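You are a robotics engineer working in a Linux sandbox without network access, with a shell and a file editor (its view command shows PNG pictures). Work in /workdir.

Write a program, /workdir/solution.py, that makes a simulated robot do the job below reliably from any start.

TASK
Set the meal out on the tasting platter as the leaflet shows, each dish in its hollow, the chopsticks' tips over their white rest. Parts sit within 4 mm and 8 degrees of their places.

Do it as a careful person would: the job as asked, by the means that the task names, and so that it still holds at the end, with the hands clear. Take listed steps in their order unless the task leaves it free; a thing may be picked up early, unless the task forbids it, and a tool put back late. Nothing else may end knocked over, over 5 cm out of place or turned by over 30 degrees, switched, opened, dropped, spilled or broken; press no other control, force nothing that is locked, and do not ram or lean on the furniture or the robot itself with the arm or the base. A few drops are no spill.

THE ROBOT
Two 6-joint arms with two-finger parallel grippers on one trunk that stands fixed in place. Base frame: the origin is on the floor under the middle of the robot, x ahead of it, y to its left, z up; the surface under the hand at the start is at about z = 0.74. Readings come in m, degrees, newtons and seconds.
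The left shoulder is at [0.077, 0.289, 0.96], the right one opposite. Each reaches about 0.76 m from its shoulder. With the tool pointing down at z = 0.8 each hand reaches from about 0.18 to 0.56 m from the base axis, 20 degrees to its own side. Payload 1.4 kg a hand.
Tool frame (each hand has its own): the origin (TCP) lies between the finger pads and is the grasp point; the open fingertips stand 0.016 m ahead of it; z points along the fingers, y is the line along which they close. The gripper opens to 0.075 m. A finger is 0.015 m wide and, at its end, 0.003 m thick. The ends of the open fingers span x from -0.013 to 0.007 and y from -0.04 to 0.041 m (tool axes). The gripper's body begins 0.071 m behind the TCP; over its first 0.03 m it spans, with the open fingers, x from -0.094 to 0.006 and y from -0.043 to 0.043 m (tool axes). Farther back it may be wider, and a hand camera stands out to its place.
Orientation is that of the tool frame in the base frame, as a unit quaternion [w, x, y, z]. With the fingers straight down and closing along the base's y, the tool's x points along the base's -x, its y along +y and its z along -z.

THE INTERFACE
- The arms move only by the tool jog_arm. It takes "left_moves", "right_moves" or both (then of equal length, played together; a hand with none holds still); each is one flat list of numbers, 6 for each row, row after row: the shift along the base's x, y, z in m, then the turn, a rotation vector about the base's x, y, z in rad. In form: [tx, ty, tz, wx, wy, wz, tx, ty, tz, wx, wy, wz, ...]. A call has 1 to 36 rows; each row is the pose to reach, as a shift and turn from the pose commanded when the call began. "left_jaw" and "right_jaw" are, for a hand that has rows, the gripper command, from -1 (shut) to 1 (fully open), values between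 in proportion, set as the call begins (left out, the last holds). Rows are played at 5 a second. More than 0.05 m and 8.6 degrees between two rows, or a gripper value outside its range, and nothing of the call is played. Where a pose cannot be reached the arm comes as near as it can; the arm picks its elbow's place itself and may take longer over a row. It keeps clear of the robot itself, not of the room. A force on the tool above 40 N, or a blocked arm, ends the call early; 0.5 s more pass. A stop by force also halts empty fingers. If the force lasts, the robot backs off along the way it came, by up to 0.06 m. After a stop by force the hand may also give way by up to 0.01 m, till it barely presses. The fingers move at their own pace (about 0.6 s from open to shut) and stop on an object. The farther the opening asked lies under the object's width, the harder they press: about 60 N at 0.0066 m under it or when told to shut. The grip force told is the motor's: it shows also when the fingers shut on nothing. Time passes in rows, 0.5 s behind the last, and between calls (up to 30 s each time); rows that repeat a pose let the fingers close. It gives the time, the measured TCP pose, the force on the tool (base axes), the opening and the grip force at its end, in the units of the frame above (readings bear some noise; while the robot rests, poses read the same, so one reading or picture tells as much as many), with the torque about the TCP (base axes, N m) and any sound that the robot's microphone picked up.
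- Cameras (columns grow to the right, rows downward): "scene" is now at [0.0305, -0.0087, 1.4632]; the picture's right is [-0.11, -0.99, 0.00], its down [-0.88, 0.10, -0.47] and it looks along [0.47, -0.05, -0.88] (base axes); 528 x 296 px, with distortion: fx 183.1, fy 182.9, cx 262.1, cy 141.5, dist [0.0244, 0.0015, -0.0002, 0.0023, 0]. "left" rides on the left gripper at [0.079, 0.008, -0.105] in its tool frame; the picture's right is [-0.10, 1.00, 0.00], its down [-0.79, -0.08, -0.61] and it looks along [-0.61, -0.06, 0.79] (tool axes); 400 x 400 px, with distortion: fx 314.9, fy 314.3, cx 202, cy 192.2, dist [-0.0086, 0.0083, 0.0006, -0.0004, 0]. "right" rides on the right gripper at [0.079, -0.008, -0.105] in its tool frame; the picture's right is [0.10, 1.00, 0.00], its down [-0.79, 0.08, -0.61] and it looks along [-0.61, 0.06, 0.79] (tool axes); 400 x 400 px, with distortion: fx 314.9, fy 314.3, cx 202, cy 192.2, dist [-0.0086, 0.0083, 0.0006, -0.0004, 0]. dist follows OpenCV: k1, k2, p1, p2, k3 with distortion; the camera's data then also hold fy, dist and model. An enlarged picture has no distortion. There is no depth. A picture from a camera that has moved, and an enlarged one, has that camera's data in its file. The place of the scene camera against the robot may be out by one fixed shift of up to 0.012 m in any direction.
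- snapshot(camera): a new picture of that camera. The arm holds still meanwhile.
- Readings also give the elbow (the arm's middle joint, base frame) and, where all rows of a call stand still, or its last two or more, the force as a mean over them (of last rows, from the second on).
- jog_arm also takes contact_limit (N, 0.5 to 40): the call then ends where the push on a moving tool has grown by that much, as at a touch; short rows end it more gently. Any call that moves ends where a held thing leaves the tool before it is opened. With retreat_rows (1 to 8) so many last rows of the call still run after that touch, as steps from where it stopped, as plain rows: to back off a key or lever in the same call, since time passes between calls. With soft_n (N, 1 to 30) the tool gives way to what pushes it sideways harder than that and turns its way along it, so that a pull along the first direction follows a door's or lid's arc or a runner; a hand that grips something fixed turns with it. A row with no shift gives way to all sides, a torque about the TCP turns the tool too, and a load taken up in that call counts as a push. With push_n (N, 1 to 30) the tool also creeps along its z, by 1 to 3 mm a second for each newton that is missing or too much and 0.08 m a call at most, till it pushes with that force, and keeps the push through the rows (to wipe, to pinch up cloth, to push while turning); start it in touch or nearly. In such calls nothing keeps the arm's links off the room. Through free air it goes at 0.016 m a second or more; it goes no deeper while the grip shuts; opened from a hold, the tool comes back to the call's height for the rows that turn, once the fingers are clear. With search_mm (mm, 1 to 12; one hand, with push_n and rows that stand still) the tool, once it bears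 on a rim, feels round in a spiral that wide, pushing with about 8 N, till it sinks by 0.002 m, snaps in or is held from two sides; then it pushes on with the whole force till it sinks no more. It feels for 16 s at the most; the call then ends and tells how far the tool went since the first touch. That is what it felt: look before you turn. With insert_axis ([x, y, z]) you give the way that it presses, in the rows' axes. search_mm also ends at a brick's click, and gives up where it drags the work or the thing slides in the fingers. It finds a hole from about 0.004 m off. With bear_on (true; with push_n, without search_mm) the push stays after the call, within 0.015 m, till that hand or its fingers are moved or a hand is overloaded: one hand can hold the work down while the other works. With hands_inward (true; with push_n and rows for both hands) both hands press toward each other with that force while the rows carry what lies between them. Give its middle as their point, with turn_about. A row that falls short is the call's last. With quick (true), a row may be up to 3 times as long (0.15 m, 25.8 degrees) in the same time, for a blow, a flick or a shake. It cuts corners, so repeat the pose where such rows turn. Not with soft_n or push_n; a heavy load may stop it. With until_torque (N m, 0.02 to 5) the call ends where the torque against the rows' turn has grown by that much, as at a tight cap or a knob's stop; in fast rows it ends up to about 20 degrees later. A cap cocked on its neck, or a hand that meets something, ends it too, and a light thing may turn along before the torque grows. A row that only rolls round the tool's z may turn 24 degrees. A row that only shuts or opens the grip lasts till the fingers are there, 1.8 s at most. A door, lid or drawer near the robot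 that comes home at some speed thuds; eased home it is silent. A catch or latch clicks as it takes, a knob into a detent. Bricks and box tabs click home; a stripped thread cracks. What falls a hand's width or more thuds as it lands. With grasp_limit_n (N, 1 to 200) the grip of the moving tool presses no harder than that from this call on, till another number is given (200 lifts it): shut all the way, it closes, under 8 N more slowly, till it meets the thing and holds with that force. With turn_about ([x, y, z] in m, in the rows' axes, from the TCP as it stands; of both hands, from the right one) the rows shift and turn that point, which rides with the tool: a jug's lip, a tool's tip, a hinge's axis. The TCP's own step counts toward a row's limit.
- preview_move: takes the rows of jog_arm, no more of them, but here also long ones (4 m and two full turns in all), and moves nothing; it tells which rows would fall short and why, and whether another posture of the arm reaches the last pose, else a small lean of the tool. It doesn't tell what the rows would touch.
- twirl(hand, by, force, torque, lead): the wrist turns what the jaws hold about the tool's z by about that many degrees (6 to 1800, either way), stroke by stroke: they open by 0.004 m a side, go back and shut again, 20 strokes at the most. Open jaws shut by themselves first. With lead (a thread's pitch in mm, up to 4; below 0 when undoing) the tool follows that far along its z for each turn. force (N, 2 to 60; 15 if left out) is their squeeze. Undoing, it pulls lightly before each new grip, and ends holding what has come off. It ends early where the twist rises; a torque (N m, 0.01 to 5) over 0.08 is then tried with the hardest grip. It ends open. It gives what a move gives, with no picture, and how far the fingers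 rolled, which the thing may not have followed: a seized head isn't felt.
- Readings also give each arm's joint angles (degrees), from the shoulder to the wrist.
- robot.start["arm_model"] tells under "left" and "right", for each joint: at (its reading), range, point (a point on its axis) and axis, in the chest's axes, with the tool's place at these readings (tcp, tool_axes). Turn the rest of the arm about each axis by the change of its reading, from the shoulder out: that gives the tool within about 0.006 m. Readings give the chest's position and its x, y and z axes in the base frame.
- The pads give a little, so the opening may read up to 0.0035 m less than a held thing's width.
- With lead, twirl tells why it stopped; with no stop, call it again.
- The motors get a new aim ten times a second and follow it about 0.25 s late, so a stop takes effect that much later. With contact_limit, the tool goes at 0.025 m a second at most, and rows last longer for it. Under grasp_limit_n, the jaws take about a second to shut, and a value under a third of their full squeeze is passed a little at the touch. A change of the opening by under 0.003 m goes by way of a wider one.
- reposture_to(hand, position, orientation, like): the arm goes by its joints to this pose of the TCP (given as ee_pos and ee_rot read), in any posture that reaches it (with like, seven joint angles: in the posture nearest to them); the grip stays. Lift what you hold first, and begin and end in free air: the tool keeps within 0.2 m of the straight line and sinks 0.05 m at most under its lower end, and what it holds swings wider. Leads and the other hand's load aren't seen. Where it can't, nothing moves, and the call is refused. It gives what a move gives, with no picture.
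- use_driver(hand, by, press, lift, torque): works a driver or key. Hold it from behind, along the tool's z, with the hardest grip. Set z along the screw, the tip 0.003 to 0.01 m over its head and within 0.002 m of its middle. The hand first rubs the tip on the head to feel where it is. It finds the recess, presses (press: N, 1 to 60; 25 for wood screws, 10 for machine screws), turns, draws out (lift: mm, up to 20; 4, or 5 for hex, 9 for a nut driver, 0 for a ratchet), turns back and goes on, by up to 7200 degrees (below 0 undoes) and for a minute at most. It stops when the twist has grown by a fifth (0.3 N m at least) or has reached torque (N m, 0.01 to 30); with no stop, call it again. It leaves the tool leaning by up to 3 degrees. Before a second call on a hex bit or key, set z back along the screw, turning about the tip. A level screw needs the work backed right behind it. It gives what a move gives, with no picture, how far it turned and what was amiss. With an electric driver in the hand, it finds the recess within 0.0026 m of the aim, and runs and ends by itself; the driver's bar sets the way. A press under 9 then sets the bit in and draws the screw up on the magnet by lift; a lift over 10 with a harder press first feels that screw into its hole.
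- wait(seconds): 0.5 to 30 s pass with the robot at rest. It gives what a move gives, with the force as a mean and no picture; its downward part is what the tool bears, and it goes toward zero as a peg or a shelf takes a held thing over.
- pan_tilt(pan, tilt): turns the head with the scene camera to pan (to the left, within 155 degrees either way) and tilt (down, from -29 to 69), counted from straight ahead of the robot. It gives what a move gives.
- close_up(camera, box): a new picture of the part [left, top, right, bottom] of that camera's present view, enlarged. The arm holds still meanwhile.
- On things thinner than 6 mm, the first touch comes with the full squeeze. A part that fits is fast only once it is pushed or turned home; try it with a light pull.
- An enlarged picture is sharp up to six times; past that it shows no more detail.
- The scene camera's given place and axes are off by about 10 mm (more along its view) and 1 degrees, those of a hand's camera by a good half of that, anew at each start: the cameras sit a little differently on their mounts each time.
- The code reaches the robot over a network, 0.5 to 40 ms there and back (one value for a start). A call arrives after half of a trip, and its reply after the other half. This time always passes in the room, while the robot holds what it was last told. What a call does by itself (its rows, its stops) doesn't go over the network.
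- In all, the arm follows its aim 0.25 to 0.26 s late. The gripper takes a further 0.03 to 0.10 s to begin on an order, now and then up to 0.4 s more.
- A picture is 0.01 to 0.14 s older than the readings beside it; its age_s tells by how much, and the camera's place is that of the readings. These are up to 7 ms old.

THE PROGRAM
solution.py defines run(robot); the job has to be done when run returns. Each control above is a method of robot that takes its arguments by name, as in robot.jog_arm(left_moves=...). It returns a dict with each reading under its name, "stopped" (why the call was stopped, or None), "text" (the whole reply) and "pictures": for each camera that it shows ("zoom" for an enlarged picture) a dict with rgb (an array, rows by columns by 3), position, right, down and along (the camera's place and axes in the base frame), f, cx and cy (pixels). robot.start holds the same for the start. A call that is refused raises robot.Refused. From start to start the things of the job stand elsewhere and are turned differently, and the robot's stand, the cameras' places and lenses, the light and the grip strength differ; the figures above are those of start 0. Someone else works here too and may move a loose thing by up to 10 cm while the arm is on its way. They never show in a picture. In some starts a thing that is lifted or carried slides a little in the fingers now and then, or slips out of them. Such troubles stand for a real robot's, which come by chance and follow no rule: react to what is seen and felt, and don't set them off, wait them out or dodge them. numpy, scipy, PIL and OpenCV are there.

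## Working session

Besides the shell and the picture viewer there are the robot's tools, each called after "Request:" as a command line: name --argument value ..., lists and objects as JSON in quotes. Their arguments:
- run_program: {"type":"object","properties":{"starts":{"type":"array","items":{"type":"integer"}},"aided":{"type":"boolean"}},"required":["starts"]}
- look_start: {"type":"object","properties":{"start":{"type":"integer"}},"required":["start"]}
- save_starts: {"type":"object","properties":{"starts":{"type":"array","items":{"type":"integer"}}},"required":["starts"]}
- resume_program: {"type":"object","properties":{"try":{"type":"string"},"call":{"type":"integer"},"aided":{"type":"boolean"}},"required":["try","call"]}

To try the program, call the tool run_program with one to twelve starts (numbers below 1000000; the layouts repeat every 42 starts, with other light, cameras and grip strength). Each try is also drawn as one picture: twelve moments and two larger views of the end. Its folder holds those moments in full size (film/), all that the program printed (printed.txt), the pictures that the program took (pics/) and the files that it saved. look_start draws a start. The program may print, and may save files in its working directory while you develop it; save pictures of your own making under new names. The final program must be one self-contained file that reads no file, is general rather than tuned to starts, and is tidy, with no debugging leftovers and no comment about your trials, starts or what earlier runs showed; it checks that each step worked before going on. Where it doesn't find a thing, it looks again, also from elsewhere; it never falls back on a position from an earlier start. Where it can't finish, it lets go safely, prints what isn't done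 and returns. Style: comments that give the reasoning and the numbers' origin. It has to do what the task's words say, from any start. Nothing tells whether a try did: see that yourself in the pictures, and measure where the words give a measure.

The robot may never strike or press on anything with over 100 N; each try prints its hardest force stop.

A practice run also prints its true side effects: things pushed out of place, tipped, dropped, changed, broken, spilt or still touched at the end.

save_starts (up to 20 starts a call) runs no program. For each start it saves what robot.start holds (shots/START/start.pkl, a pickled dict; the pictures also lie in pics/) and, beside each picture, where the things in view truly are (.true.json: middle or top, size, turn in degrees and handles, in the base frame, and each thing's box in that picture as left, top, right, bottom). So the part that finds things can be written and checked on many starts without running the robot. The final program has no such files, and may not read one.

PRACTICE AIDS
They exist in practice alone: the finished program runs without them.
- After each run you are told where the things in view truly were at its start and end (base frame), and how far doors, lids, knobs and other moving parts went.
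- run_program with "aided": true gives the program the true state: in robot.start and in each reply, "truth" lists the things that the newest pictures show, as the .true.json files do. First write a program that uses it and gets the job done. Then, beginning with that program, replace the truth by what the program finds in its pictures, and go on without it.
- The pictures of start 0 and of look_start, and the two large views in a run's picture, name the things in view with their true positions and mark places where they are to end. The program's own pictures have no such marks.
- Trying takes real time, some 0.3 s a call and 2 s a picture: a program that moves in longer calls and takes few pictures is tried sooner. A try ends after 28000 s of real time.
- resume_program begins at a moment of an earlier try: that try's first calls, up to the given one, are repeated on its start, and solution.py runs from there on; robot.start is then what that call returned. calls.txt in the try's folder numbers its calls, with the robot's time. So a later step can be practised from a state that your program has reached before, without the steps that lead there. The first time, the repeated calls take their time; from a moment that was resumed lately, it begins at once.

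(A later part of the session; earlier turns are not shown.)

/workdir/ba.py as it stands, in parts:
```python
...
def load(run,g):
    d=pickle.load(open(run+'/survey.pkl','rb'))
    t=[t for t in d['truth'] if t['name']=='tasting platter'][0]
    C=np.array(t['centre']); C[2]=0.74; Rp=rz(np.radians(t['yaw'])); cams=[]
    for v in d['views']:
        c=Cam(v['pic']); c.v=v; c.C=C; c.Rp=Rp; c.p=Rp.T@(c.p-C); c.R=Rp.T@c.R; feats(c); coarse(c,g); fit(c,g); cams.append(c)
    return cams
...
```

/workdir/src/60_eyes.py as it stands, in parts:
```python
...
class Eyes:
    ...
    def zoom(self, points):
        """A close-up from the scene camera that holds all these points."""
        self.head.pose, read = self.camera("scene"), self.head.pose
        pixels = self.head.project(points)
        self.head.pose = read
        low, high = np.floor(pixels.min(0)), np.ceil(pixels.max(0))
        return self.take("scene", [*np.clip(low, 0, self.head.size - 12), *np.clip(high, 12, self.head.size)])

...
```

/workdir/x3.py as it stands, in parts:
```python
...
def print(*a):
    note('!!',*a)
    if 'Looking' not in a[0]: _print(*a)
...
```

View /workdir/runs/043_start156/film.png

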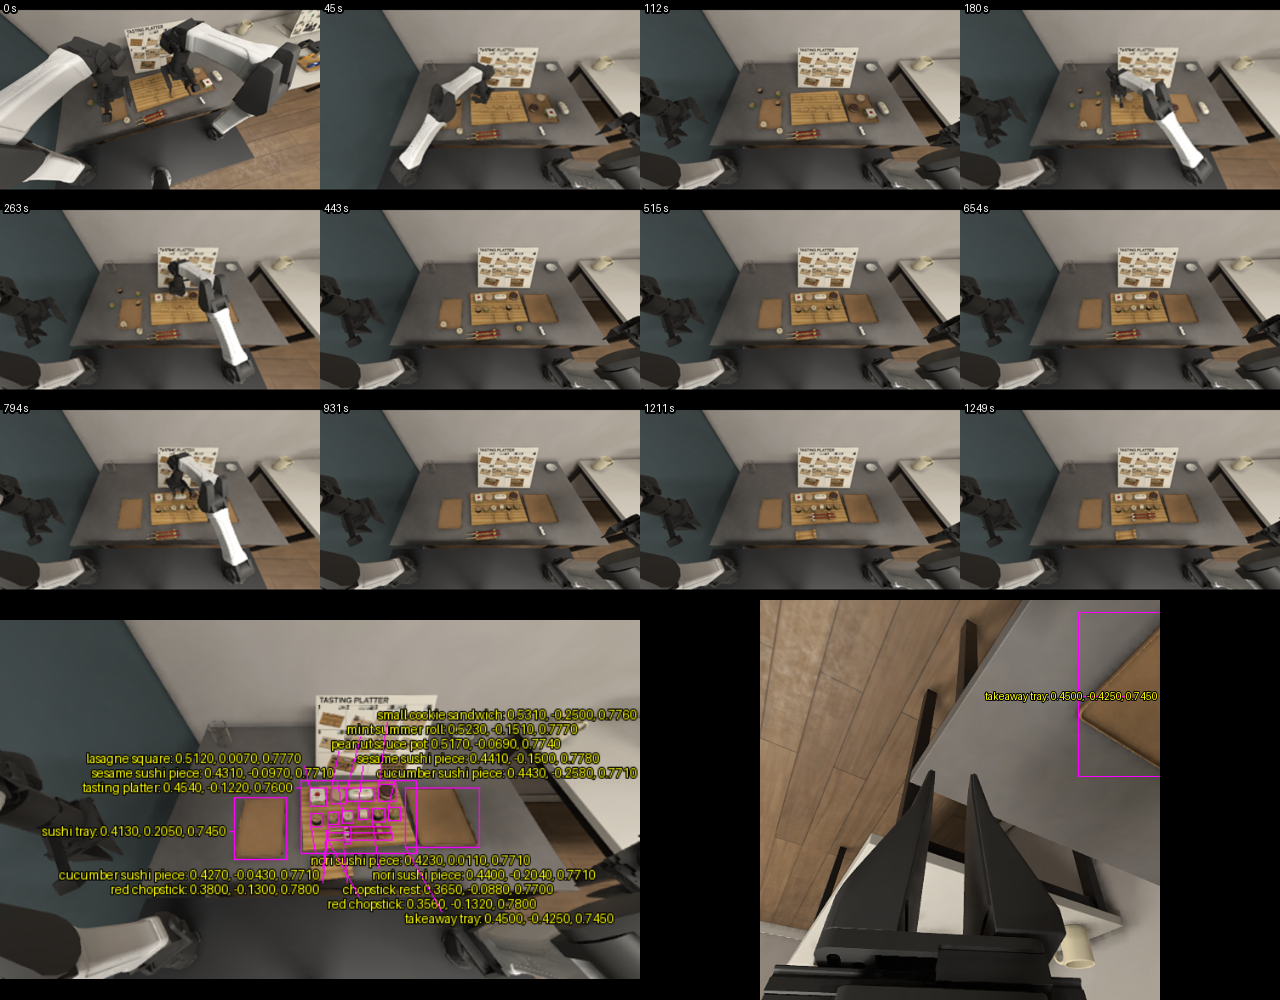

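```bash
cd /workdir && cat tile.py; echo ----; cat show.sh; echo ----; cat x3.py; echo ----; cat xrec.py; echo ----; cat xinj.py; echo ---; cat build.py; echo ---; cat ed.py; echo ---; cat replay.py
```

```text
import sys, cv2, numpy as np
def tile(files, out, cols=2, scale=1.0):
    ims=[cv2.imread(f) if isinstance(f,str) else (np.ascontiguousarray(f[...,::-1]) if f.ndim==3 else f) for f in files]
    ims=[cv2.resize(i,None,fx=scale,fy=scale,interpolation=cv2.INTER_CUBIC if scale>1 else cv2.INTER_AREA) if scale!=1 else i for i in ims]
    h=max(i.shape[0] for i in ims); w=max(i.shape[1] for i in ims)
    rows=(len(ims)+cols-1)//cols
    o=np.zeros((rows*h,cols*w,3),np.uint8)
    for k,i in enumerate(ims):
        if i.ndim==2: i=cv2.cvtColor(i,cv2.COLOR_GRAY2BGR)
        o[(k//cols)*h:(k//cols)*h+i.shape[0],(k%cols)*w:(k%cols)*w+i.shape[1]]=i
    cv2.imwrite(out,o)
if __name__=="__main__":
    tile(sys.argv[4:],sys.argv[1],int(sys.argv[2]),float(sys.argv[3]))
----
# usage: show.sh RUN [grep]   one line per move
for d in runs/$1*; do echo "== $d"; sed -E 's/^[0-9]+ (---|!!)/\n&/; s/^[0-9]+ +(loc|held|down|=>)/\1/; s/ sushi//g; s/\b0\././g' $d/log.txt | cut -c1-170 | tr '\n' '|' | sed 's/||/\n/g; s/  */ /g' | grep -E "${2:-.}"; done
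----
NAMES={'nori':SUSHI['nori'],'cucumber':SUSHI['cucumber'],'sesame':SUSHI['sesame'],'lasagne':LASAGNE,'peanut':POT,'mint':ROLL,'small':COOKIE,'red':STICK}
def kind_of(t): return REST if t['name']=='chopstick rest' else NAMES.get(t['name'].split()[0]) if 'tray' not in t['name'] else None
LOG=open('log.txt','w'); DATA=[]; G={}
def fm(x): return '['+' '.join('%.1f'%v for v in x)+']' if isinstance(x,np.ndarray) else '%.2f'%x if isinstance(x,float) else x
_print=print
def note(*a): _print(len(G['r'].log),*map(fm,a),file=LOG,flush=True)
def print(*a):
    note('!!',*a)
    if 'Looking' not in a[0]: _print(*a)
def truth(n=1): return list({(t['name'],tuple(t['centre'])):t for c in G['r'].log[-n:] for t in c[2].get('truth',[])}.values())
def keep(tag,pic,thing=None,arm=None,guess=None,tr=None,**k):
    j=G['j']; data=dict(rgb=np.uint8(np.clip(np.round(pic.raw),0,255)),f=pic.focal[0],fy=pic.focal[1],cx=pic.centre[0],cy=pic.centre[1],dist=pic.distortion)
    DATA.append(dict(tag=tag,call=len(G['r'].log),data=data,pose=pic.pose,name=pic.name,gains=j.eyes.gains[pic.name],kind=thing and thing.kind.name,guess=guess,tool=arm and arm.pose,opening=arm and arm.opening,truth=tr or truth(),platter=j.cal.platter(),things=[(t.kind.name,t.pose) for t in j.world.things],fixtures=list(j.world.fixtures),calx=j.cal.x.copy(),spots=j.world.free_spots,**k))
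def rel(p,T):
    """a true point, moved by the error of the platter's estimate"""
    pl=[t for t in T if t['name']=='tasting platter']
    if pl: G['pl']=np.array(pl[0]['centre'][:2])
    return p+np.r_[G['j'].cal.platter()[:2,3]-G['pl'],0] if 'pl' in G else p
def err(thing,T):
    c=[t for t in T if kind_of(t) is thing.kind]
    if not c: return np.zeros(0),0
    t=min(c,key=lambda t:np.linalg.norm(t['centre']-thing.middle)); return (thing.middle-rel(np.array(t['centre']),T))*1e3,t['tilt']
def wrapm(cls,name):
    def deco(f):
        old=getattr(cls,name); setattr(cls,name,lambda s,*a,**k:f(old,s,*a,**k))
    return deco
@wrapm(Arm,'read')
def _(old,s,reply): old(s,reply); s.reply=reply
_ft=fit_thing
def fit_thing(*a): f=_ft(*a); G['fits'].append(f); return f
G['fits']=[]
@wrapm(Sight,'look')
def _(old,s,arm):
    G['pic']=p=old(s,arm); G['fits']=[]
    if s.astray: note('astray')
    return p
@wrapm(Sight,'read_table')
def _(old,s,pano,close):
    T=truth(8); old(s,pano,close); keep('pano',pano,tr=T); keep('close',close,tr=T); j=G['j']; out=[]
    for t in s.world.things:
        e,tilt=err(t,T)
        if np.linalg.norm(e)>(2.2 if s.on_platter(t.pose) else 7) or tilt>3 and t.kind is not STICK: out+=[t.kind.name[:6],e,tilt]
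    if not s.world.complete(): out+=['MISSING']+[k.name for ks in SEARCH_ORDER for k in ks if s.world.missing(k)]
    if out and all(a.calibrated for a in j.arms.values()): note('survey',*out)
    if 'last' in G:
        part=G.pop('last'); goal=(j.cal.platter()@part.place@part.kind.middle)[:3]; c=[t for t in s.world.things if t.kind is part.kind]; tt=[t for t in T if kind_of(t) is part.kind]
        if c:
            t=min(c,key=lambda t:np.linalg.norm(t.middle-goal)); o=j.offset(t,part.place)
            if tt: x=min(tt,key=lambda x:np.linalg.norm(x['centre']-goal)); note('  =>','seen',(t.middle-goal)*1e3,'%.0fd'%(o[1]/DEG),'true',(rel(np.array(x['centre']),T)-goal)*1e3,'tilt',x['tilt'])
            else: note('  =>','seen',(t.middle-goal)*1e3,'%.0fd'%(o[1]/DEG))
@wrapm(Sight,'look_round')
def _(old,s,arm):
    n=len(s.world.things); old(s,arm); keep('round',G['pic'],None,arm); note('round',*[x for t in s.world.things[n:] for x in (t.kind.name,err(t,truth())[0])])
@wrapm(Sight,'locate')
def _(old,s,thing,arm,sigma):
    g=thing.pose
    try: old(s,thing,arm,sigma)
    finally: keep('locate',G['pic'],thing,arm,g,sigma=sigma); note(' loc',G['fits'][-1].share,err(thing,truth())[0])
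@wrapm(Sight,'in_hand')
def _(old,s,thing,arm,hold):
    h,sl=old(s,thing,arm,hold); keep('held',G['pic'],thing,arm,arm.pose@inv(hold)); e,tilt=err(thing,truth())
    note(' held',*[f.share for f in G['fits']],'d',((inv(h)-inv(hold))@thing.kind.middle)[:3]*1e3,'e',e,tilt,'SLID'*sl); return h,sl
@wrapm(Planner,'choose')
def _(old,s,thing,goal):
    r=old(s,thing,goal); note('---',thing.kind.name,thing.pose[:2,3]*100,float(r[0]),r[1],'' if r[2] is None else 'tilt %.0f'%(180-tilt_of(thing.pose@r[2])/DEG)); return r
@wrapm(Job,'take')
def _(old,s,arm,thing,hold):
    DATA.append(dict(tag='take',call=len(G['r'].log),kind=thing.kind.name,pose=thing.pose,hold=hold,side=arm.side)); old(s,arm,thing,hold)
@wrapm(Job,'put')
def _(old,s,arm,thing,place):
    if not any(place is p for _,p in PLACES): note(' RELAY/BACK',(s.cal.platter()@place)[:3,3]*100)
    G['place']=place; return old(s,arm,thing,place)
@wrapm(Job,'let_go')
def _(old,s,arm,thing):
    note(' down',((arm.pose@inv(s.hold)-s.cal.platter()@G['place'])@thing.kind.middle)[:3]*1e3,'F',float(arm.reply[arm.side+'_force'][2]),'tilt %.0f'%(180-tilt_of(arm.pose)/DEG)); old(s,arm,thing)
@wrapm(Job,'move')
def _(old,s,thing,part):
    old(s,thing,part); G['last']=part
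@wrapm(Job,'back_off')
def _(old,s,arm,thing,origin):
    note(' back_off open',float(arm.opening*1e3),arm.pose[:3,3]*100); old(s,arm,thing,origin)
def run(robot):
    import traceback
    G['r']=robot=Rec(robot); G['j']=job=Job(robot)
    try: job.run()
    except Exception: note(traceback.format_exc()); _print(traceback.format_exc()[-300:])
    finally:
        for i,c in enumerate(robot.log):
            for line in c[2]['text'].split('\n'):
                if any(w in line for w in('leant','stopped','sound','slid','heard','short','clear of')): _print('CALL',i+1,line[:160],file=LOG)
        LOG.flush(); pickle.dump(DATA,open('data.pkl','wb')); pickle.dump([(n,k,{a:b for a,b in o.items() if a not in('pictures','truth')}) for n,k,o in robot.log],open('calls.pkl','wb'))
----
import pickle
np.set_printoptions(precision=2,suppress=True,linewidth=200)
class Rec:
    """records every call"""
    def __init__(s,r): s.r=r; s.start=r.start; s.Refused=r.Refused; s.log=[]
    def __getattr__(s,n):
        def f(**k):
            o=getattr(s.r,n)(**k); s.log.append((n,k,o)); return o
        return f
----
# practice only: let go in mid-carry now and then, to try the recovery
RNG=np.random.default_rng()
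@wrapm(Job,'travel')
def _(old,s,arm,pose,thing=None):
    G['drop']=thing is not None and G.get('drops',0)<3 and RNG.random()<(0.35 if thing.kind is STICK else 0.13)
    G['dropped']=thing or G.get('dropped')
    try: old(s,arm,pose,thing)
    finally: G['drop']=False
@wrapm(Arm,'follow')
def _(old,s,path,**k):
    if not G.get('drop') or len(path)<9: return old(s,path,**k)
    G['drop']=False; G['drops']=G.get('drops',0)+1; n=RNG.integers(2,len(path)-2); old(s,path[:n],**k)
    t=G['dropped']; note('!! INJECT',t.kind.name,(s.pose@inv(G['j'].hold))[:3,3]*100)
    old(s,path[n:n+3],**{s.side+'_jaw':float(min(2*(s.opening+0.006)/FULL_OPENING-1,1))}); s.line(raised(s.pose,0.03)); s.jaw(0)
    raise Trouble('injected slip')
@wrapm(Sight,'read_table')
def _(old,s,pano,close):
    T=truth(8); old(s,pano,close)
    if G.get('drops',0)>G.get('told',0):
        G['told']=G['drops']; k=G['dropped'].kind; note('!! LANDED',*[str((t['centre'],t['tilt'])) for t in T if kind_of(t) is k])
---
import sys,glob
def core(upto='99'): return "".join(open(f).read() for f in sorted(glob.glob('/workdir/src/[0-9]*.py')) if f.split('/')[-1][:2]<=upto)
if __name__=="__main__":
    extra="".join(open(f).read() for f in sys.argv[2:])
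    open('/workdir/solution.py','w').write((core(sys.argv[1])+extra).rstrip()+"\n")
---
def edit(path,*pairs):
    import glob
    path=glob.glob('/workdir/src/%s*'%path)[0] if path[:2].isdigit() else path
    s=open(path).read()
    for old,new in pairs:
        if isinstance(old,tuple):
            i=s.index(old[0]); old=s[i:(s.index(old[1],i) if old[1] else len(s))]
        assert s.count(old)==1,(path,old,s.count(old))
        s=s.replace(old,new)
    open(path,'w').write(s)
---
import pickle,numpy as np
class Done(Exception): pass
class Replay:
    class Refused(Exception): pass
    def __init__(s,log,start=None):
        s.log=list(log); s.i=0; s.start=start
    def __getattr__(s,n):
        def f(**k):
            if s.i>=len(s.log): raise Done()
            m,kk,o=s.log[s.i]
            if m!=n: raise Done(f'{s.i}: {n} for {m}')
            s.i+=1; return o
        return f
```

```bash
cd /workdir && head -c 600 runs/043_start150/calls.txt; echo; for s in 148 150 152 156; do echo == $s; grep -n "left the tool" runs/043_start$s/calls.txt | cut -c1-260; done; grep -l "left the tool" runs/*/printed.txt runs/*/log.txt 2>/dev/null | tr '\n' ' '
```

```text
1 2.7 s jog_arm
2 7.1 s jog_arm
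3 8.2 s pan_tilt
4 8.2 s snapshot
5 8.9 s reposture_to
6 9.7 s reposture_to
7 9.7 s snapshot
8 9.9 s close_up
9 10.1 s snapshot
10 10.2 s close_up
11 10.3 s close_up
12 10.3 s close_up
13 10.4 s close_up
14 10.5 s close_up
15 10.5 s close_up
16 17.5 s jog_arm
17 17.6 s snapshot
18 20.4 s jog_arm
19 20.5 s snapshot
20 24.7 s jog_arm
21 24.7 s snapshot
22 27.8 s jog_arm
23 27.8 s snapshot
24 30.2 s jog_arm
25 30.2 s snapshot
26 32.9 s jog_arm
27 32.9 s snapshot
28 36.9 s jog_arm
29 36.9 s snapshot
30 43.2 s jog_arm
31 43.3 s close_up
32 43.4 s snapshot
33 43.5 s c
== 148
== 150
== 152
== 156
runs/028_start34/printed.txt runs/031_start35/printed.txt runs/031_start40/printed.txt runs/041_start100/printed.txt runs/043_start148/printed.txt runs/043_start150/printed.txt runs/043_start152/printed.txt runs/043_start156/printed.txt runs/011_start9/log.txt runs/013_start3/log.txt runs/013_start6/log.txt runs/024_start22/log.txt runs/027_start44/log.txt runs/027_start47/log.txt runs/027_start67/log.txt runs/032_start41/log.txt runs/040_start41/log.txt 
```

View /workdir/runs/043_start152/film.png

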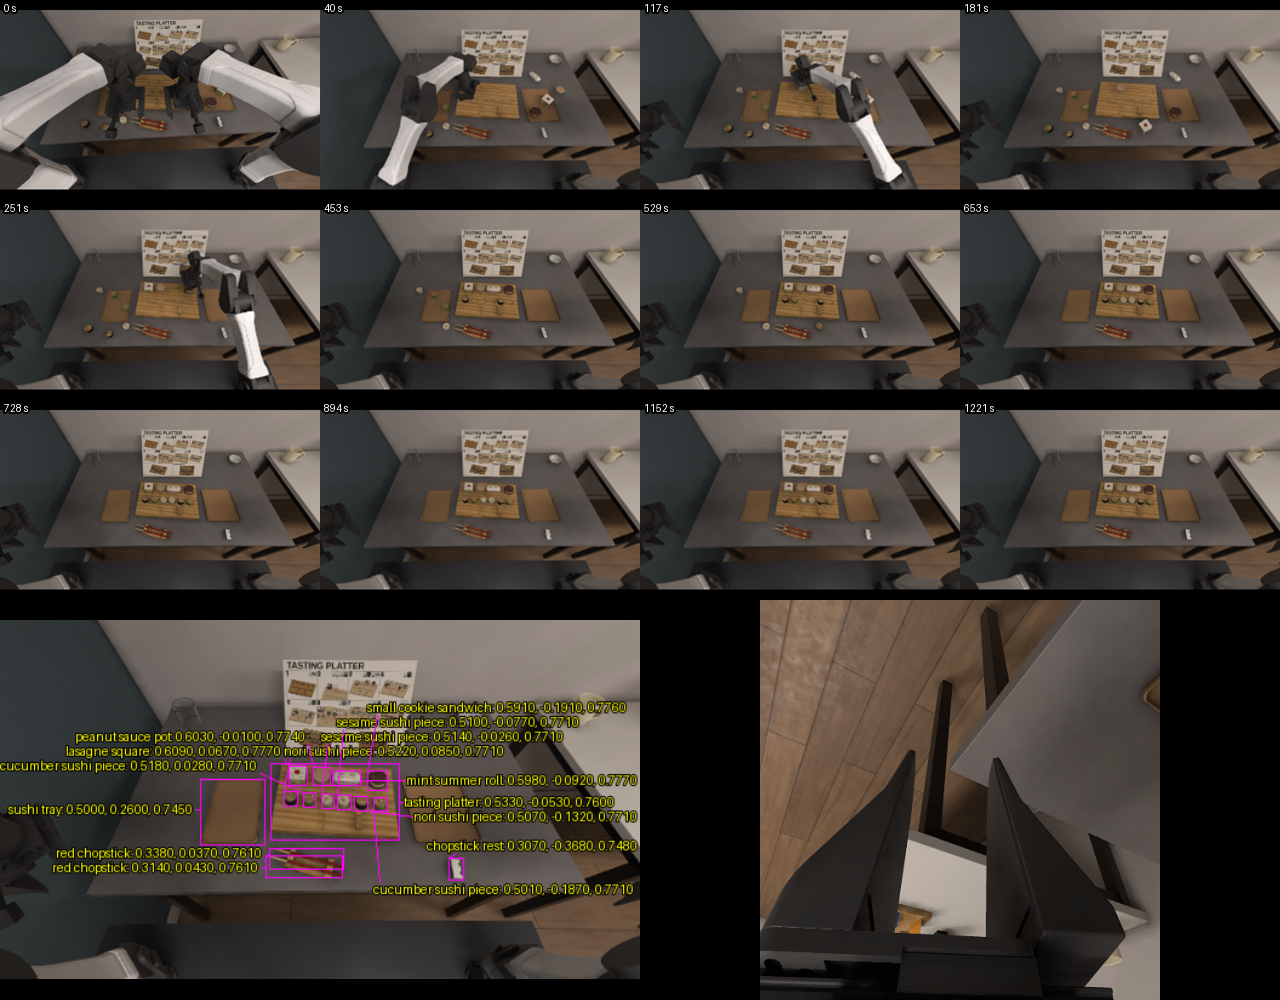

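```bash
cd /workdir && cat src/20_picture.py; sed -n 1,200p src/60_eyes.py | grep -nE "^(class|def|    def|[A-Z_]+ =|[A-Z_, ]+ =)" ; sed -n 1,30p src/30_platter.py
```

```text
# ---------------------------------------------------------------- pictures

class Picture:
    """A picture with the true pose of its camera (as far as known) and with its colour cast removed."""

    def __init__(self, data, pose, gains):
        self.pose = pose
        self.focal = np.array([data["f"], data.get("fy", data["f"])])
        self.centre = np.array([data["cx"], data["cy"]])
        self.distortion = np.array(data.get("dist", np.zeros(5)), float)
        self.raw = data["rgb"].astype(np.float32)
        self.size = np.array(self.raw.shape[1::-1])
        self.hidden = np.zeros(self.raw.shape[:2], np.uint8)
        self.balance(gains)

    def balance(self, gains):
        """Channels: log brightness, warmth (red over blue) and greenness. The last two are the
        same in light and shade; the 20 added to the sum keeps them calm in the dark."""
        r, g, b = np.moveaxis(cv2.GaussianBlur(np.float32(self.raw * gains), (0, 0), 0.8), -1, 0)
        total = r + g + b + 20
        self.colour = np.dstack([np.log(total), (r - b) / total, (2 * g - r - b) / total])

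    @property
    def eye(self):
        return self.pose[:3, 3]

    def depth(self, points):
        return (points - self.eye) @ self.pose[:3, 2]

    def project(self, points):
        d = (points - self.eye) @ self.pose[:3, :3]
        x, y = np.moveaxis(d[..., :2] / np.maximum(d[..., 2:], 0.005), -1, 0)
        k1, k2, p1, p2, k3 = self.distortion
        r = np.minimum(x * x + y * y, 3.0)
        radial = 1 + r * (k1 + r * (k2 + r * k3))
        bent = np.stack([x * radial + 2 * p1 * x * y + p2 * (r + 2 * x * x),
                         y * radial + p1 * (r + 2 * y * y) + 2 * p2 * x * y], -1)
        return bent * self.focal + self.centre

    def on_plane(self, pixels, z):
        """Where the rays through these pixels meet the level plane at height z."""
        xy = ((np.asarray(pixels, float) - self.centre) / self.focal).reshape(-1, 1, 2)
        xy = cv2.undistortPoints(xy, np.eye(3), self.distortion)[:, 0]
        rays = np.c_[xy, np.ones(len(xy))] @ self.pose[:3, :3].T
        return self.eye + rays * ((z - self.eye[2]) / np.minimum(rays[:, 2:], -1e-3))

    def inside(self, pixels, border=0):
        return ((pixels >= border) & (pixels <= self.size - 1 - border)).all(-1)

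    def outline(self, points):
        """Mask of the convex body with these corners."""
        mask = np.zeros_like(self.hidden)
        points = points[self.depth(points) > 0.01]
        if len(points) > 2:
            corners = np.clip(self.project(points), -4000, 4000)
            cv2.fillConvexPoly(mask, cv2.convexHull(np.round(corners).astype(np.int32)), 1)
        return mask

    def hide(self, points, border=3):
        """Mark what lies behind a convex body as not to be measured."""
        self.hidden |= cv2.dilate(self.outline(points), np.ones((2 * border + 1,) * 2, np.uint8))


def sample(image, pixels, mode=cv2.INTER_LINEAR):
    pixels = pixels.astype(np.float32)
    return cv2.remap(image, pixels[..., 0], pixels[..., 1], mode, borderMode=cv2.BORDER_REPLICATE)


# ---------------------------------------------------------------- fitting a shape's edges
# A shape tells, for a given eye, points on its visible edges, each with the edge's direction, the
# way out of the shape and a kind. It also scores colour profiles that cross those edges.

STEP = 0.5                                # pixels between the samples of a profile
FLANK = 6                                 # samples that a score needs on each side


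class Edges:
    """The edges of a shape at a pose as one picture shows them, and their scores across."""

    def __init__(self, shape, pose, picture, reach):
        self.picture = picture
        local, along, outward, kind = shape.edges(apply(inv(pose), picture.eye[None])[0])
        points = apply(pose, local)
        pixels = picture.project(points)
        keep = picture.inside(pixels, 3) & (picture.depth(points) > 0.03)
        keep[keep] = picture.hidden[tuple(np.round(pixels[keep, ::-1]).astype(int).T)] == 0
        self.local, self.pixels, self.kind = local[keep], pixels[keep], kind[keep]
        along = picture.project(apply(pose, self.local + MM * along[keep])) - self.pixels
        outward = picture.project(apply(pose, self.local + MM * outward[keep])) - self.pixels
        normals = unit(along[:, ::-1] * [1, -1])
        self.normals = normals * np.where((normals * outward).sum(1) < 0, -1, 1)[:, None]
        n = int(np.ceil(reach / STEP))
        self.offsets = np.arange(-n, n + 1) * STEP
        self.scores = np.zeros((len(self.local), 2 * n + 1))
        if keep.any():
            across = np.arange(-n - FLANK, n + FLANK + 1) * STEP
            line = self.pixels[:, None] + self.normals[:, None] * across[:, None]
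            # Averaging along the edge calms grain and speckles.
            aside = self.normals[:, None, ::-1] * [1, -1]
            profiles = np.mean([sample(picture.colour, line + k * aside) for k in (-1.2, 0, 1.2)], 0)
            blocked = (sample(picture.hidden, line, cv2.INTER_NEAREST) > 0) | ~picture.inside(line)
            self.scores = shape.score(profiles, self.kind) * ~blocked[:, FLANK:-FLANK]
        self.jacobian = np.stack(
            [((picture.project(apply(pose @ twist(1e-5 * e), self.local)) - self.pixels) * self.normals).sum(1)
             for e in np.eye(6)], 1) / 1e-5

    def peaks(self, expected, width):
        """For each point the offset of the best edge near the expected one, and its score."""
        near = np.exp(-0.5 * ((self.offsets - expected[:, None]) / width) ** 2)
        s = self.scores
        is_peak = np.zeros(s.shape, bool)
        is_peak[:, 1:-1] = (s[:, 1:-1] >= s[:, :-2]) & (s[:, 1:-1] > s[:, 2:])
        rated = np.where(is_peak, np.sqrt(np.clip(s, 0, 9)) * near, 0)
        rows = np.arange(len(s))
        j = np.clip(rated.argmax(1), 1, s.shape[1] - 2)
        a, b, c = s[rows, j - 1], s[rows, j], s[rows, j + 1]
        fine = np.clip(0.5 * (a - c) / np.minimum(a - 2 * b + c, -1e-9), -0.5, 0.5)
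        return self.offsets[j] + fine * STEP, np.where(is_peak[rows, j], b, 0)


def beside(profiles, k):
    """The profiles' values k samples outward of each place that is scored."""
    return profiles[:, FLANK + k:profiles.shape[1] - FLANK + k]


def rise(profiles, channel):
    """The step outward in warmth or greenness. Weighted by brightness, the step's blur is centred on
    the edge whatever the background is."""
    light = np.exp(profiles[..., 0])
    weighted = profiles[..., channel] * light
    return (beside(weighted, 2) - beside(weighted, -2)) / beside(light, -4)


class Fit:
    """A shape's pose from the pictures' edges and a prior. The covariances are those of a twist in
    the shape's own frame."""

    PIXEL_NOISE = 1.2                     # well over the scatter, since neighbours err together

    def __init__(self, shape, pictures, pose, covariance, start=None, reaches=(6, 4, 3, 3)):
        prior, self.pose = np.linalg.inv(covariance), pose if start is None else start
        for reach in reaches:
            self.edges = [Edges(shape, self.pose, picture, reach) for picture in pictures]
            J = np.concatenate([e.jacobian for e in self.edges])
            drift = untwist(inv(pose) @ self.pose)
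            step = np.zeros(6)
            for width in (reach, reach / 2, reach / 3):
                found, score = np.concatenate([e.peaks(e.jacobian @ step, width) for e in self.edges], 1)
                for _ in range(3):
                    miss = found - J @ step
                    weight = np.clip(score - 0.5, 0, 1) / (1 + (1.5 * miss / width) ** 2) ** 2
                    self.information = (J.T * weight) @ J / self.PIXEL_NOISE ** 2
                    pull = (J.T * weight) @ found / self.PIXEL_NOISE ** 2
                    step = np.linalg.solve(self.information + prior, pull - prior @ drift)
            self.pose = self.pose @ twist(step)
        self.covariance = np.linalg.inv(self.information + prior)
        self.kind = np.concatenate([e.kind for e in self.edges])
        self.hits = (np.abs(found - J @ step) < 1.2) & (score > 1)
        self.share = self.hits.mean() if len(self.hits) else 0.0


def search(shape, picture, pose, covariance, tries=1500):
    """The pose within the prior's spread whose edges collect the highest score: random
    poses, drawn ever closer round the best ones while the scores are blurred less and less."""
    rng = np.random.default_rng(0)
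    root = np.linalg.cholesky(covariance)
    edges = Edges(shape, pose, picture, 1)
    if len(edges.local) < 8:
        return pose
    sway = np.percentile(np.linalg.norm(edges.jacobian @ root, axis=1), 80)
    edges = Edges(shape, pose, picture, float(np.clip(3.5 * sway, 4, 60)))
    J, rows = edges.jacobian @ root, np.arange(len(edges.local))
    best, scale = np.zeros((1, 6)), 1.3
    while True:
        blur = max(0.2 * sway * scale, 1.0)
        evidence = cv2.dilate(np.float32(np.clip(edges.scores, 0, 2)), np.ones((1, 2 * int(blur) + 1)))
        evidence = cv2.GaussianBlur(evidence, (2 * int(3 * blur / STEP) + 1, 1), blur / STEP)
        guesses = np.r_[best, best[rng.integers(len(best), size=tries)] + scale * rng.normal(size=(tries, 6))]
        columns = np.clip(np.round((guesses @ J.T - edges.offsets[0]) / STEP), 0, evidence.shape[1] - 1)
        merit = evidence[rows, columns.astype(int)].mean(1) - 0.006 * (guesses ** 2).sum(1)
        best = guesses[np.argsort(-merit)[:30]]
        if sway * scale < 1.5:
            return pose @ twist(root @ best[0])
        scale *= 0.5


3:HEAD_AIMS = [(0, 55), (-8, 58), (8, 52)]  # pans and tilts with the whole table in view
5:TIP_APEX = np.array([5.4, 1.6, 16.0]) * MM
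6:CELL = 4 * MM
7:PLAN = np.stack(np.broadcast_arrays(np.arange(0.16, 0.92, CELL)[:, None], np.arange(-0.72, 0.76, CELL), TABLE), -1)
10:def match(plan, yaws, template, reach):
19:def best_match(plan, yaws, template, reach=0.25):
25:def patch(half_x, half_y=None, band=0.02, against=1.0):
27:    def template(x, y):
34:def covers(pose, halves, points):
39:class Eyes:
42:    def __init__(self, robot, calibration, arms):
48:    def camera(self, name, x=None):
54:    def aim_head(self):
65:    def white_balance(self, name, picture, spots, colour, rank):
77:    def balance_on_table(self, picture):
82:    def balance_on_wood(self, picture):
86:    def take(self, name, box=None):
98:    def zoom(self, points):
106:    def panorama(self):
128:    def fit_platter(self, picture, things=(), hunt=False):
148:    def platter_close_up(self, pose):
151:    def find_platter(self):
164:    def fit_fingertips(self, picture):
# ---------------------------------------------------------------- the platter
# Its frame lies on the table under its middle, x to the right and y to the back as the leaflet's
# view from above has it. The measures were taken from close-ups.

PLATTER_HALF = np.array([0.1843, 0.1245])
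PLATTER_TOP, HOLLOW_FLOOR = 0.022, 0.019
BACK_ROW, SUSHI_ROW, REST_ROW = 0.066, -0.0217, -0.0855
SUSHI_X = (np.arange(6) - 2.5) * 0.0538
# Hollows: middle, then the radius or the half sides.
HOLLOWS = {"lasagne": (-0.1244, BACK_ROW, 0.029, 0.029), "pot": (-0.0477, BACK_ROW, 0.0222),
           "roll": (0.0361, BACK_ROW, 0.0455, 0.0207), "cookie": (0.1327, BACK_ROW, 0.030),
           "rest": (-0.0398, REST_ROW, 0.0089, 0.0267),
           **{f"sushi{i}": (x, SUSHI_ROW, 0.0202) for i, x in enumerate(SUSHI_X)}}
WOODEN_REST_X, WOODEN_REST_TOP = 0.070, 0.041
WOOD = np.array([1.293, 1.046, 0.663])    # its colour where the table is plain grey: warmth 0.2


def box_corners(half_x, half_y, low, high):
    return np.array([(x, y, z) for x in (-half_x, half_x) for y in (-half_y, half_y) for z in (low, high)])


def ring(n):
    a = np.arange(n) * 2 * np.pi / n
    return np.c_[np.cos(a), np.sin(a), np.zeros(n)]


def contour(halves, spacing):
    """Points round a circle (one measure) or a rectangle (two), with their outward normals."""
    if len(halves) == 1:
        normals = ring(int(2 * np.pi * halves[0] / spacing))
```

```bash
cd /workdir && for s in 150 152 156; do echo == $s; grep -n reposture runs/043_start$s/calls.txt | awk '{printf "%s@%s ", $1,$2}' | sed 's/[0-9]*://g'; echo; ls runs/043_start$s/pics/*_right.png | sed 's/.*\///; s/_right.png//' | tr '\n' ' '; echo; done
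```

```text
== 150
5@8.9 6@9.7 91@164.9 92@165.6 251@395.5 252@396.2 298@453.9 299@454.7 313@475.8 314@476.6 359@606.8 360@607.5 405@737.0 406@737.7 
000 047 049 052 054 057 059 062 079 089 097 100 102 125 127 132 137 143 146 152 201 203 210 213 217 222 227 271 273 279 297 299 304 308 311 314 330 345 363 370 376 383 389 396 412 419 425 432 438 445 461 468 474 481 487 493 581 583 588 592 
== 152
5@9.0 6@9.7 434@678.7 435@679.4 451@694.3 452@695.0 468@710.3 469@711.0 483@727.6 484@728.3 528@847.4 529@848.1 572@961.4 573@962.1 618@1091.4 619@1092.1 
000 047 049 052 055 057 060 063 077 080 086 090 093 112 115 120 125 177 179 186 189 192 196 199 217 220 226 231 279 281 290 294 297 370 372 378 382 436 438 443 447 464 466 471 487 489 504 506 521 538 545 551 558 564 567 585 592 598 604 611 614 631 638 644 650 656 663 679 685 692 698 704 711 
== 156
5@9.0 6@9.8 77@111.6 78@112.3 376@554.0 377@554.8 436@652.9 437@653.6 451@670.7 452@671.5 497@800.6 498@801.3 543@930.6 544@931.3 
000 048 050 053 055 058 060 063 076 078 084 104 106 113 118 135 138 143 149 166 169 174 179 182 199 201 207 212 345 347 352 355 400 402 407 425 427 433 438 443 448 454 472 487 504 511 517 524 530 537 553 560 566 572 579 585 601 608 614 620 626 633 636 638 643 647 650 693 695 700 702 746 748 753 755 
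```

```bash
cd /workdir && sed -n 5,37p src/60_eyes.py; sed -n 86,150p src/60_eyes.py; P=runs/043_start; python3 tile.py my/t1.png 4 0.8 ${P}150/pics/{089,279,304,311}_right.png ${P}152/pics/{471,487,489,506}_right.png ${P}156/pics/{407,443,472,487}_right.png; ls ${P}156/pics | sed -n '1,2000p' | grep png | awk -F_ '$1>=400 && $1<=490' | tr '\n' ' '
```

```text
TIP_APEX = np.array([5.4, 1.6, 16.0]) * MM
CELL = 4 * MM
PLAN = np.stack(np.broadcast_arrays(np.arange(0.16, 0.92, CELL)[:, None], np.arange(-0.72, 0.76, CELL), TABLE), -1)


def match(plan, yaws, template, reach):
    """For each yaw and each cell of a plan, how well a template, a function of x and y, fits there."""
    n = int(reach / CELL)
    cells = np.stack(np.meshgrid(*[np.arange(-n, n + 1) * CELL] * 2, indexing="ij"), -1)
    kernels = [np.float32(template(*np.moveaxis(cells @ T[:2, :2], -1, 0))) for T in turn("z", yaws)]
    kernels = [kernel / kernel[kernel > 0].sum() for kernel in kernels]
    return np.array([cv2.filter2D(np.float32(plan), -1, kernel, borderType=cv2.BORDER_CONSTANT) for kernel in kernels])


def best_match(plan, yaws, template, reach=0.25):
    matches = match(plan, yaws, template, reach)
    k, i, j = np.unravel_index(matches.argmax(), matches.shape)
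    return upright(*PLAN[i, j], yaws[k])


def patch(half_x, half_y=None, band=0.02, against=1.0):
    """The template of a rectangle or a disc that has none of its colour in a band round it."""
    def template(x, y):
        outside = np.maximum(np.abs(x) - half_x, np.abs(y) - half_y) if half_y else np.hypot(x, y) - half_x
        inside = np.clip(0.5 - outside / CELL, 0, 1)
        return inside - against * (outside > CELL) * (outside < CELL + band)
    return template


def covers(pose, halves, points):
    """Whether a rectangle at this pose lies under or over these points."""
    return (np.abs((points[..., :2] - pose[:2, 3]) @ turn("z", yaw_of(pose))[:2, :2]) < halves).all(-1)

    def take(self, name, box=None):
        if box is None:
            data = self.robot.snapshot(camera=name)["pictures"][name]
        else:
            data = self.robot.close_up(camera=name, box=[int(v) for v in box])["pictures"]["zoom"]
        picture = Picture(data, self.camera(name), self.gains[name])
        picture.name = name
        if name != "scene":
            for body in self.arms[name].fingers():
                picture.hide(apply(self.arms[name].pose, body))
        return picture

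    def zoom(self, points):
        """A close-up from the scene camera that holds all these points."""
        self.head.pose, read = self.camera("scene"), self.head.pose
        pixels = self.head.project(points)
        self.head.pose = read
        low, high = np.floor(pixels.min(0)), np.ceil(pixels.max(0))
        return self.take("scene", [*np.clip(low, 0, self.head.size - 12), *np.clip(high, 12, self.head.size)])

    def panorama(self):
        """The whole table, sharper than one picture shows it: six close-ups pieced together, each
        brought to the overview's exposure."""
        overview, focal = self.take("scene"), 620.0
        corners = apply(inv(overview.pose), np.array([(x, y, TABLE) for x in (0.16, 0.95) for y in (-0.72, 0.72)]))
        corners = focal * corners[:, :2] / corners[:, 2:]
        low, high = corners.min(0), corners.max(0)
        rays = np.stack(np.broadcast_arrays(*np.meshgrid(*map(np.arange, low, high)), focal), -1) / focal
        points = apply(overview.pose, rays)
        coarse = sample(overview.raw, overview.project(points))
        rgb = coarse.copy()
        for xs in ((0.42, 0.8), (0.17, 0.47)):
            for ys in ((0.62, 0.1), (-0.1, -0.66), (0.27, -0.27)):
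                part = self.zoom(np.array([(x, y, z) for x in xs for y in ys for z in (TABLE, TABLE + 0.04)]))
                pixels = part.project(points)
                inside = part.inside(pixels, 2)
                fine = sample(part.raw, pixels)[inside]
                rgb[inside] = fine * np.median(coarse[inside] / (fine + 1))
        picture = Picture({"rgb": rgb, "f": focal, "cx": -low[0], "cy": -low[1]}, overview.pose, self.gains["scene"])
        picture.name = "scene"
        return picture

    def fit_platter(self, picture, things=(), hunt=False):
        """Fit the platter where the things (their corners) don't hide it, and learn from that."""
        def seen(x):
            return inv(self.camera(picture.name, x)) @ self.cal.platter(x)
        pose, hidden = picture.pose @ seen(self.cal.x), picture.hidden.copy()
        for corners in (apply(pose, WOODEN_REST), *things):
            picture.hide(corners)
        doubt, starts = self.cal.doubt(seen), [pose]
        if hunt:
            rough = Fit(PLATTER_OUTLINE, [picture], pose, doubt, reaches=(40, 20, 10, 5))
            starts += [search(PLATTER, picture, pose, doubt), rough.pose,
                       search(PLATTER, picture, rough.pose, 4 * rough.covariance)]
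        fit = max((Fit(PLATTER, [picture], pose, doubt, start=start) for start in starts), key=lambda f: f.share)
        fit.good = (fit.hits[fit.kind == Platter.HOLLOW].sum() >= 12 and fit.share > 0.6
                    or fit.hits.sum() >= (100 if hunt else 25) and fit.share > 0.75)
        if fit.good:
            self.cal.learn_pose(seen, inv(picture.pose) @ fit.pose, fit.covariance)
        picture.pose, picture.hidden = self.camera(picture.name), hidden
        return fit

    def platter_close_up(self, pose):
        return self.zoom(apply(pose, box_corners(0.21, 0.15, 0, PLATTER_TOP + 0.02)))

400_right.png 402_right.png 407_right.png 415_zoom.png 416_scene.png 417_zoom.png 418_zoom.png 419_zoom.png 420_zoom.png 421_zoom.png 422_zoom.png 425_right.png 427_right.png 433_right.png 438_right.png 443_right.png 448_right.png 454_right.png 462_zoom.png 463_scene.png 464_zoom.png 465_zoom.png 466_zoom.png 467_zoom.png 468_zoom.png 469_zoom.png 472_right.png 477_zoom.png 478_scene.png 479_zoom.png 480_zoom.png 481_zoom.png 482_zoom.png 483_zoom.png 484_zoom.png 487_right.png 
```

View /workdir/my/t1.png

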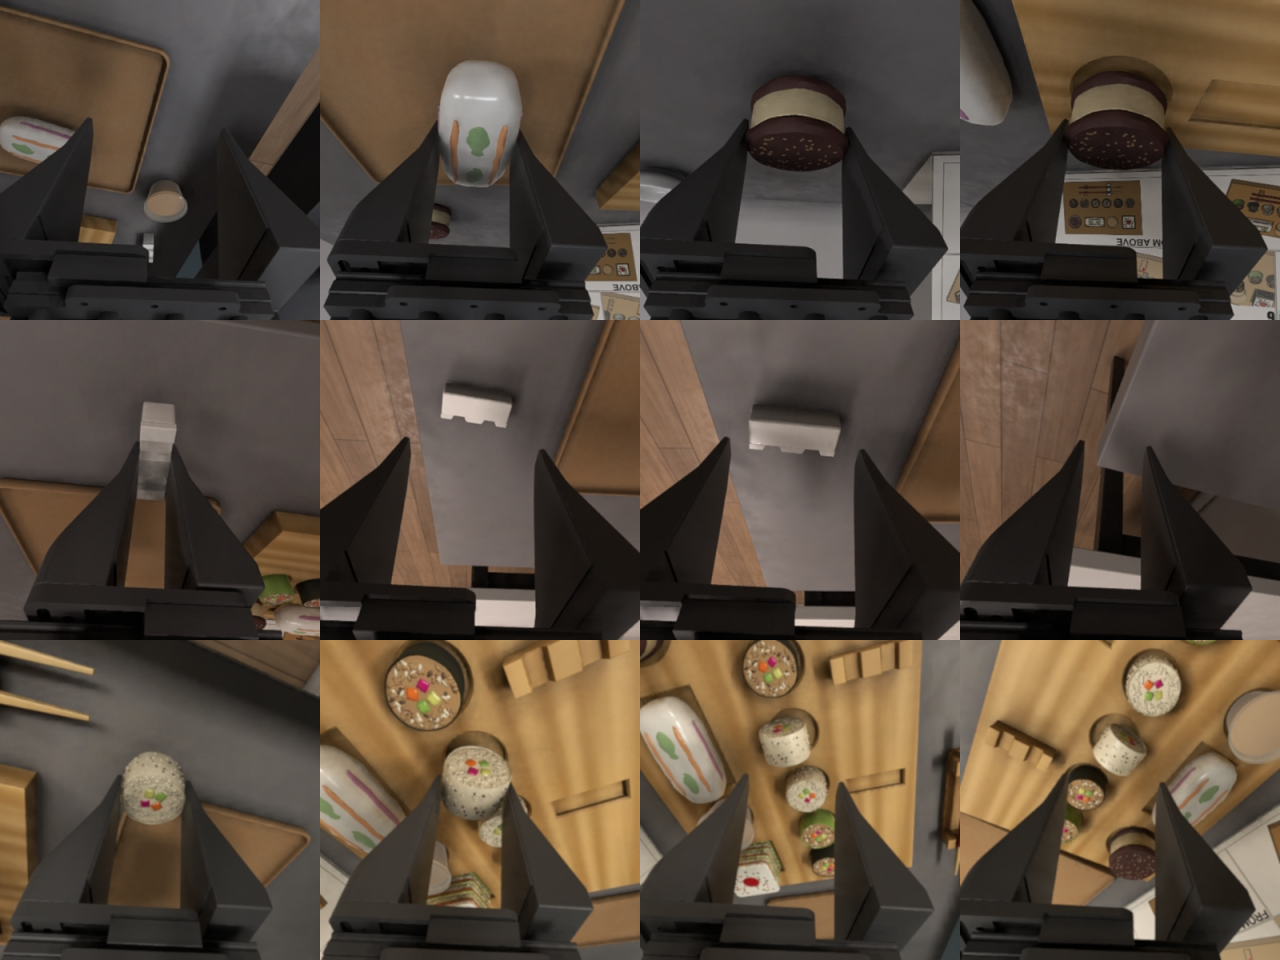

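```bash
cd /workdir && P=runs/043_start; python3 tile.py my/t1.png 4 0.8 ${P}156/pics/{425,427,433,438,443,448,454}_right.png ${P}150/pics/330_right.png; python3 - <<'EOF'
import cv2
from tile import tile
P='runs/043_start'
import glob
for s,lo,hi in ((156,415,422),(156,462,469),(150,286,296),(152,476,486)):
    print(s,[ (f.split('/')[-1],cv2.imread(f).shape) for f in sorted(glob.glob(P+f'{s}/pics/*zoom.png')) if lo<=int(f.split('/')[-1][:3])<=hi])
EOF
```

```text
156 [('415_zoom.png', (296, 528, 3)), ('417_zoom.png', (296, 528, 3)), ('418_zoom.png', (296, 528, 3)), ('419_zoom.png', (296, 528, 3)), ('420_zoom.png', (296, 528, 3)), ('421_zoom.png', (296, 528, 3)), ('422_zoom.png', (296, 528, 3))]
156 [('462_zoom.png', (296, 528, 3)), ('464_zoom.png', (296, 528, 3)), ('465_zoom.png', (296, 528, 3)), ('466_zoom.png', (296, 528, 3)), ('467_zoom.png', (296, 528, 3)), ('468_zoom.png', (296, 528, 3)), ('469_zoom.png', (296, 528, 3))]
150 [('287_zoom.png', (296, 528, 3)), ('289_zoom.png', (296, 528, 3)), ('290_zoom.png', (296, 528, 3)), ('291_zoom.png', (296, 528, 3)), ('292_zoom.png', (296, 528, 3)), ('293_zoom.png', (296, 528, 3)), ('294_zoom.png', (296, 528, 3))]
152 [('477_zoom.png', (296, 528, 3)), ('479_zoom.png', (296, 528, 3)), ('480_zoom.png', (296, 528, 3)), ('481_zoom.png', (296, 528, 3)), ('482_zoom.png', (296, 528, 3)), ('483_zoom.png', (296, 528, 3)), ('484_zoom.png', (296, 528, 3))]
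```

View /workdir/my/t1.png

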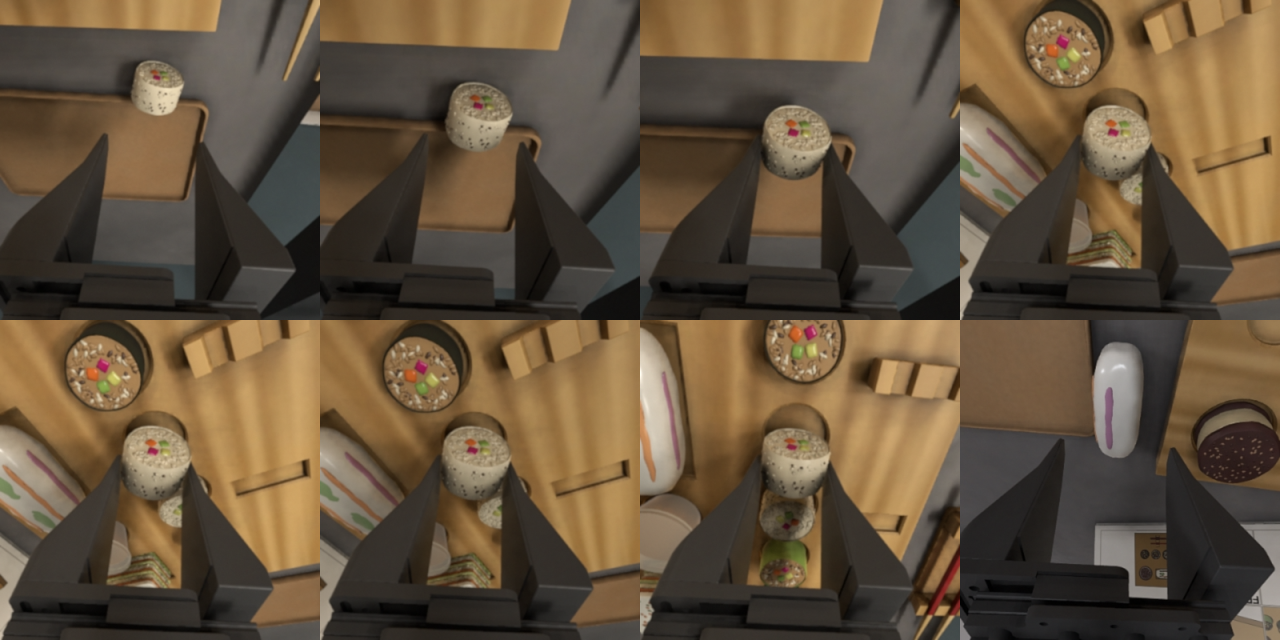

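```bash
cd /workdir; grep -h -A0 -E "INJECT|LANDED" runs/*/log.txt | cut -c1-150 | grep -vE "^$" | awk 'NR<=70' | paste - - | sed 's/[0-9]* !! //g' | cut -c1-170; python3 - <<'EOF'
import json,glob
f=sorted(glob.glob('shots/1/pics/*scene*.true.json')+glob.glob('shots/1/*scene*.true.json'))[0]
d=json.load(open(f)); d=d if isinstance(d,list) else d.get('things',d)
for t in d:
    if t['name'] in('mint summer roll','chopstick rest'): print(t)
EOF
nproc; free -g | head -2; df -h /workdir | tail -1
```

```text
INJECT nori sushi [53.7 -0.2 79.7]	--
    G['told']=G['drops']; k=G['dropped'].kind; note('!! LANDED',*[str((t['centre'],t['tilt'])) for t in T if kind_of(t) is k])	--
INJECT cucumber sushi [44.0 -5.3 79.5]	--
    G['told']=G['drops']; k=G['dropped'].kind; note('!! LANDED',*[str((t['centre'],t['tilt'])) for t in T if kind_of(t) is k])	--
INJECT cookie [25.4 -38.6 77.1]	--
    G['told']=G['drops']; k=G['dropped'].kind; note('!! LANDED',*[str((t['centre'],t['tilt'])) for t in T if kind_of(t) is k])	--
INJECT lasagne [59.8 -8.8 80.7]	--
    G['told']=G['drops']; k=G['dropped'].kind; note('!! LANDED',*[str((t['centre'],t['tilt'])) for t in T if kind_of(t) is k])	--
INJECT chopstick [26.0 8.5 81.1]	--
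    G['told']=G['drops']; k=G['dropped'].kind; note('!! LANDED',*[str((t['centre'],t['tilt'])) for t in T if kind_of(t) is k])	--
INJECT sesame sushi [46.8 11.4 80.5]	--
LANDED ([0.46, 0.128, 0.796], 0) ([0.454, 0.094, 0.771], 0)	--
INJECT chopstick [35.4 7.2 79.9]	--
LANDED ([0.45, 0.019, 0.78], 0) ([0.354, 0.069, 0.743], 0)	--
INJECT nori sushi [44.2 28.6 77.1]	--
LANDED ([0.54, 0.23, 0.756], 0) ([0.448, 0.284, 0.756], 0)	--
INJECT sauce pot [58.2 -46.1 79.0]	--
LANDED ([0.572, -0.458, 0.756], 0)	--
INJECT sauce pot [53.9 -16.5 79.3]	--
INJECT sauce pot [58.4 -29.7 80.6]	--
LANDED ([0.603, -0.164, 0.77], 143)	--
INJECT lasagne [51.6 -39.4 80.7]	--
LANDED ([0.506, -0.392, 0.762], 0)	--
INJECT lasagne [59.2 -15.6 80.7]	--
INJECT lasagne [60.6 -13.4 85.1]	--
LANDED ([0.585, -0.152, 0.782], 0)	--
INJECT cucumber sushi [59.8 38.2 85.5]	--
LANDED ([0.222, 0.373, 0.752], 0) ([0.58, 0.379, 0.752], 0)	--
INJECT chopstick [28.2 7.7 81.1]	--
LANDED ([0.264, 0.084, 0.743], 90) ([0.348, 0.061, 0.78], 0)	--
Looking again: INJECTED head turn	--
Looking again: INJECTED head turn	--
Looking again: INJECTED head turn	--
Looking again: INJECTED head turn	
{'name': 'mint summer roll', 'centre': [0.636, -0.23, 0.758], 'size': [0.092, 0.042, 0.036], 'yaw': -160.0, 'tilt': 0, 'foot_top_z': [0.74, 0.776], 'box': [351, 106, 361, 114]}
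{'name': 'chopstick rest', 'centre': [0.24, -0.062, 0.751], 'size': [0.016, 0.052, 0.022], 'yaw': -170.0, 'tilt': 0, 'foot_top_z': [0.74, 0.762], 'box': [295, 191, 312, 199]}
2
               total        used        free      shared  buff/cache   available
Mem:               3           0           3           0           0           3
/dev/vda        252G  4.4G   77G   6% /
```

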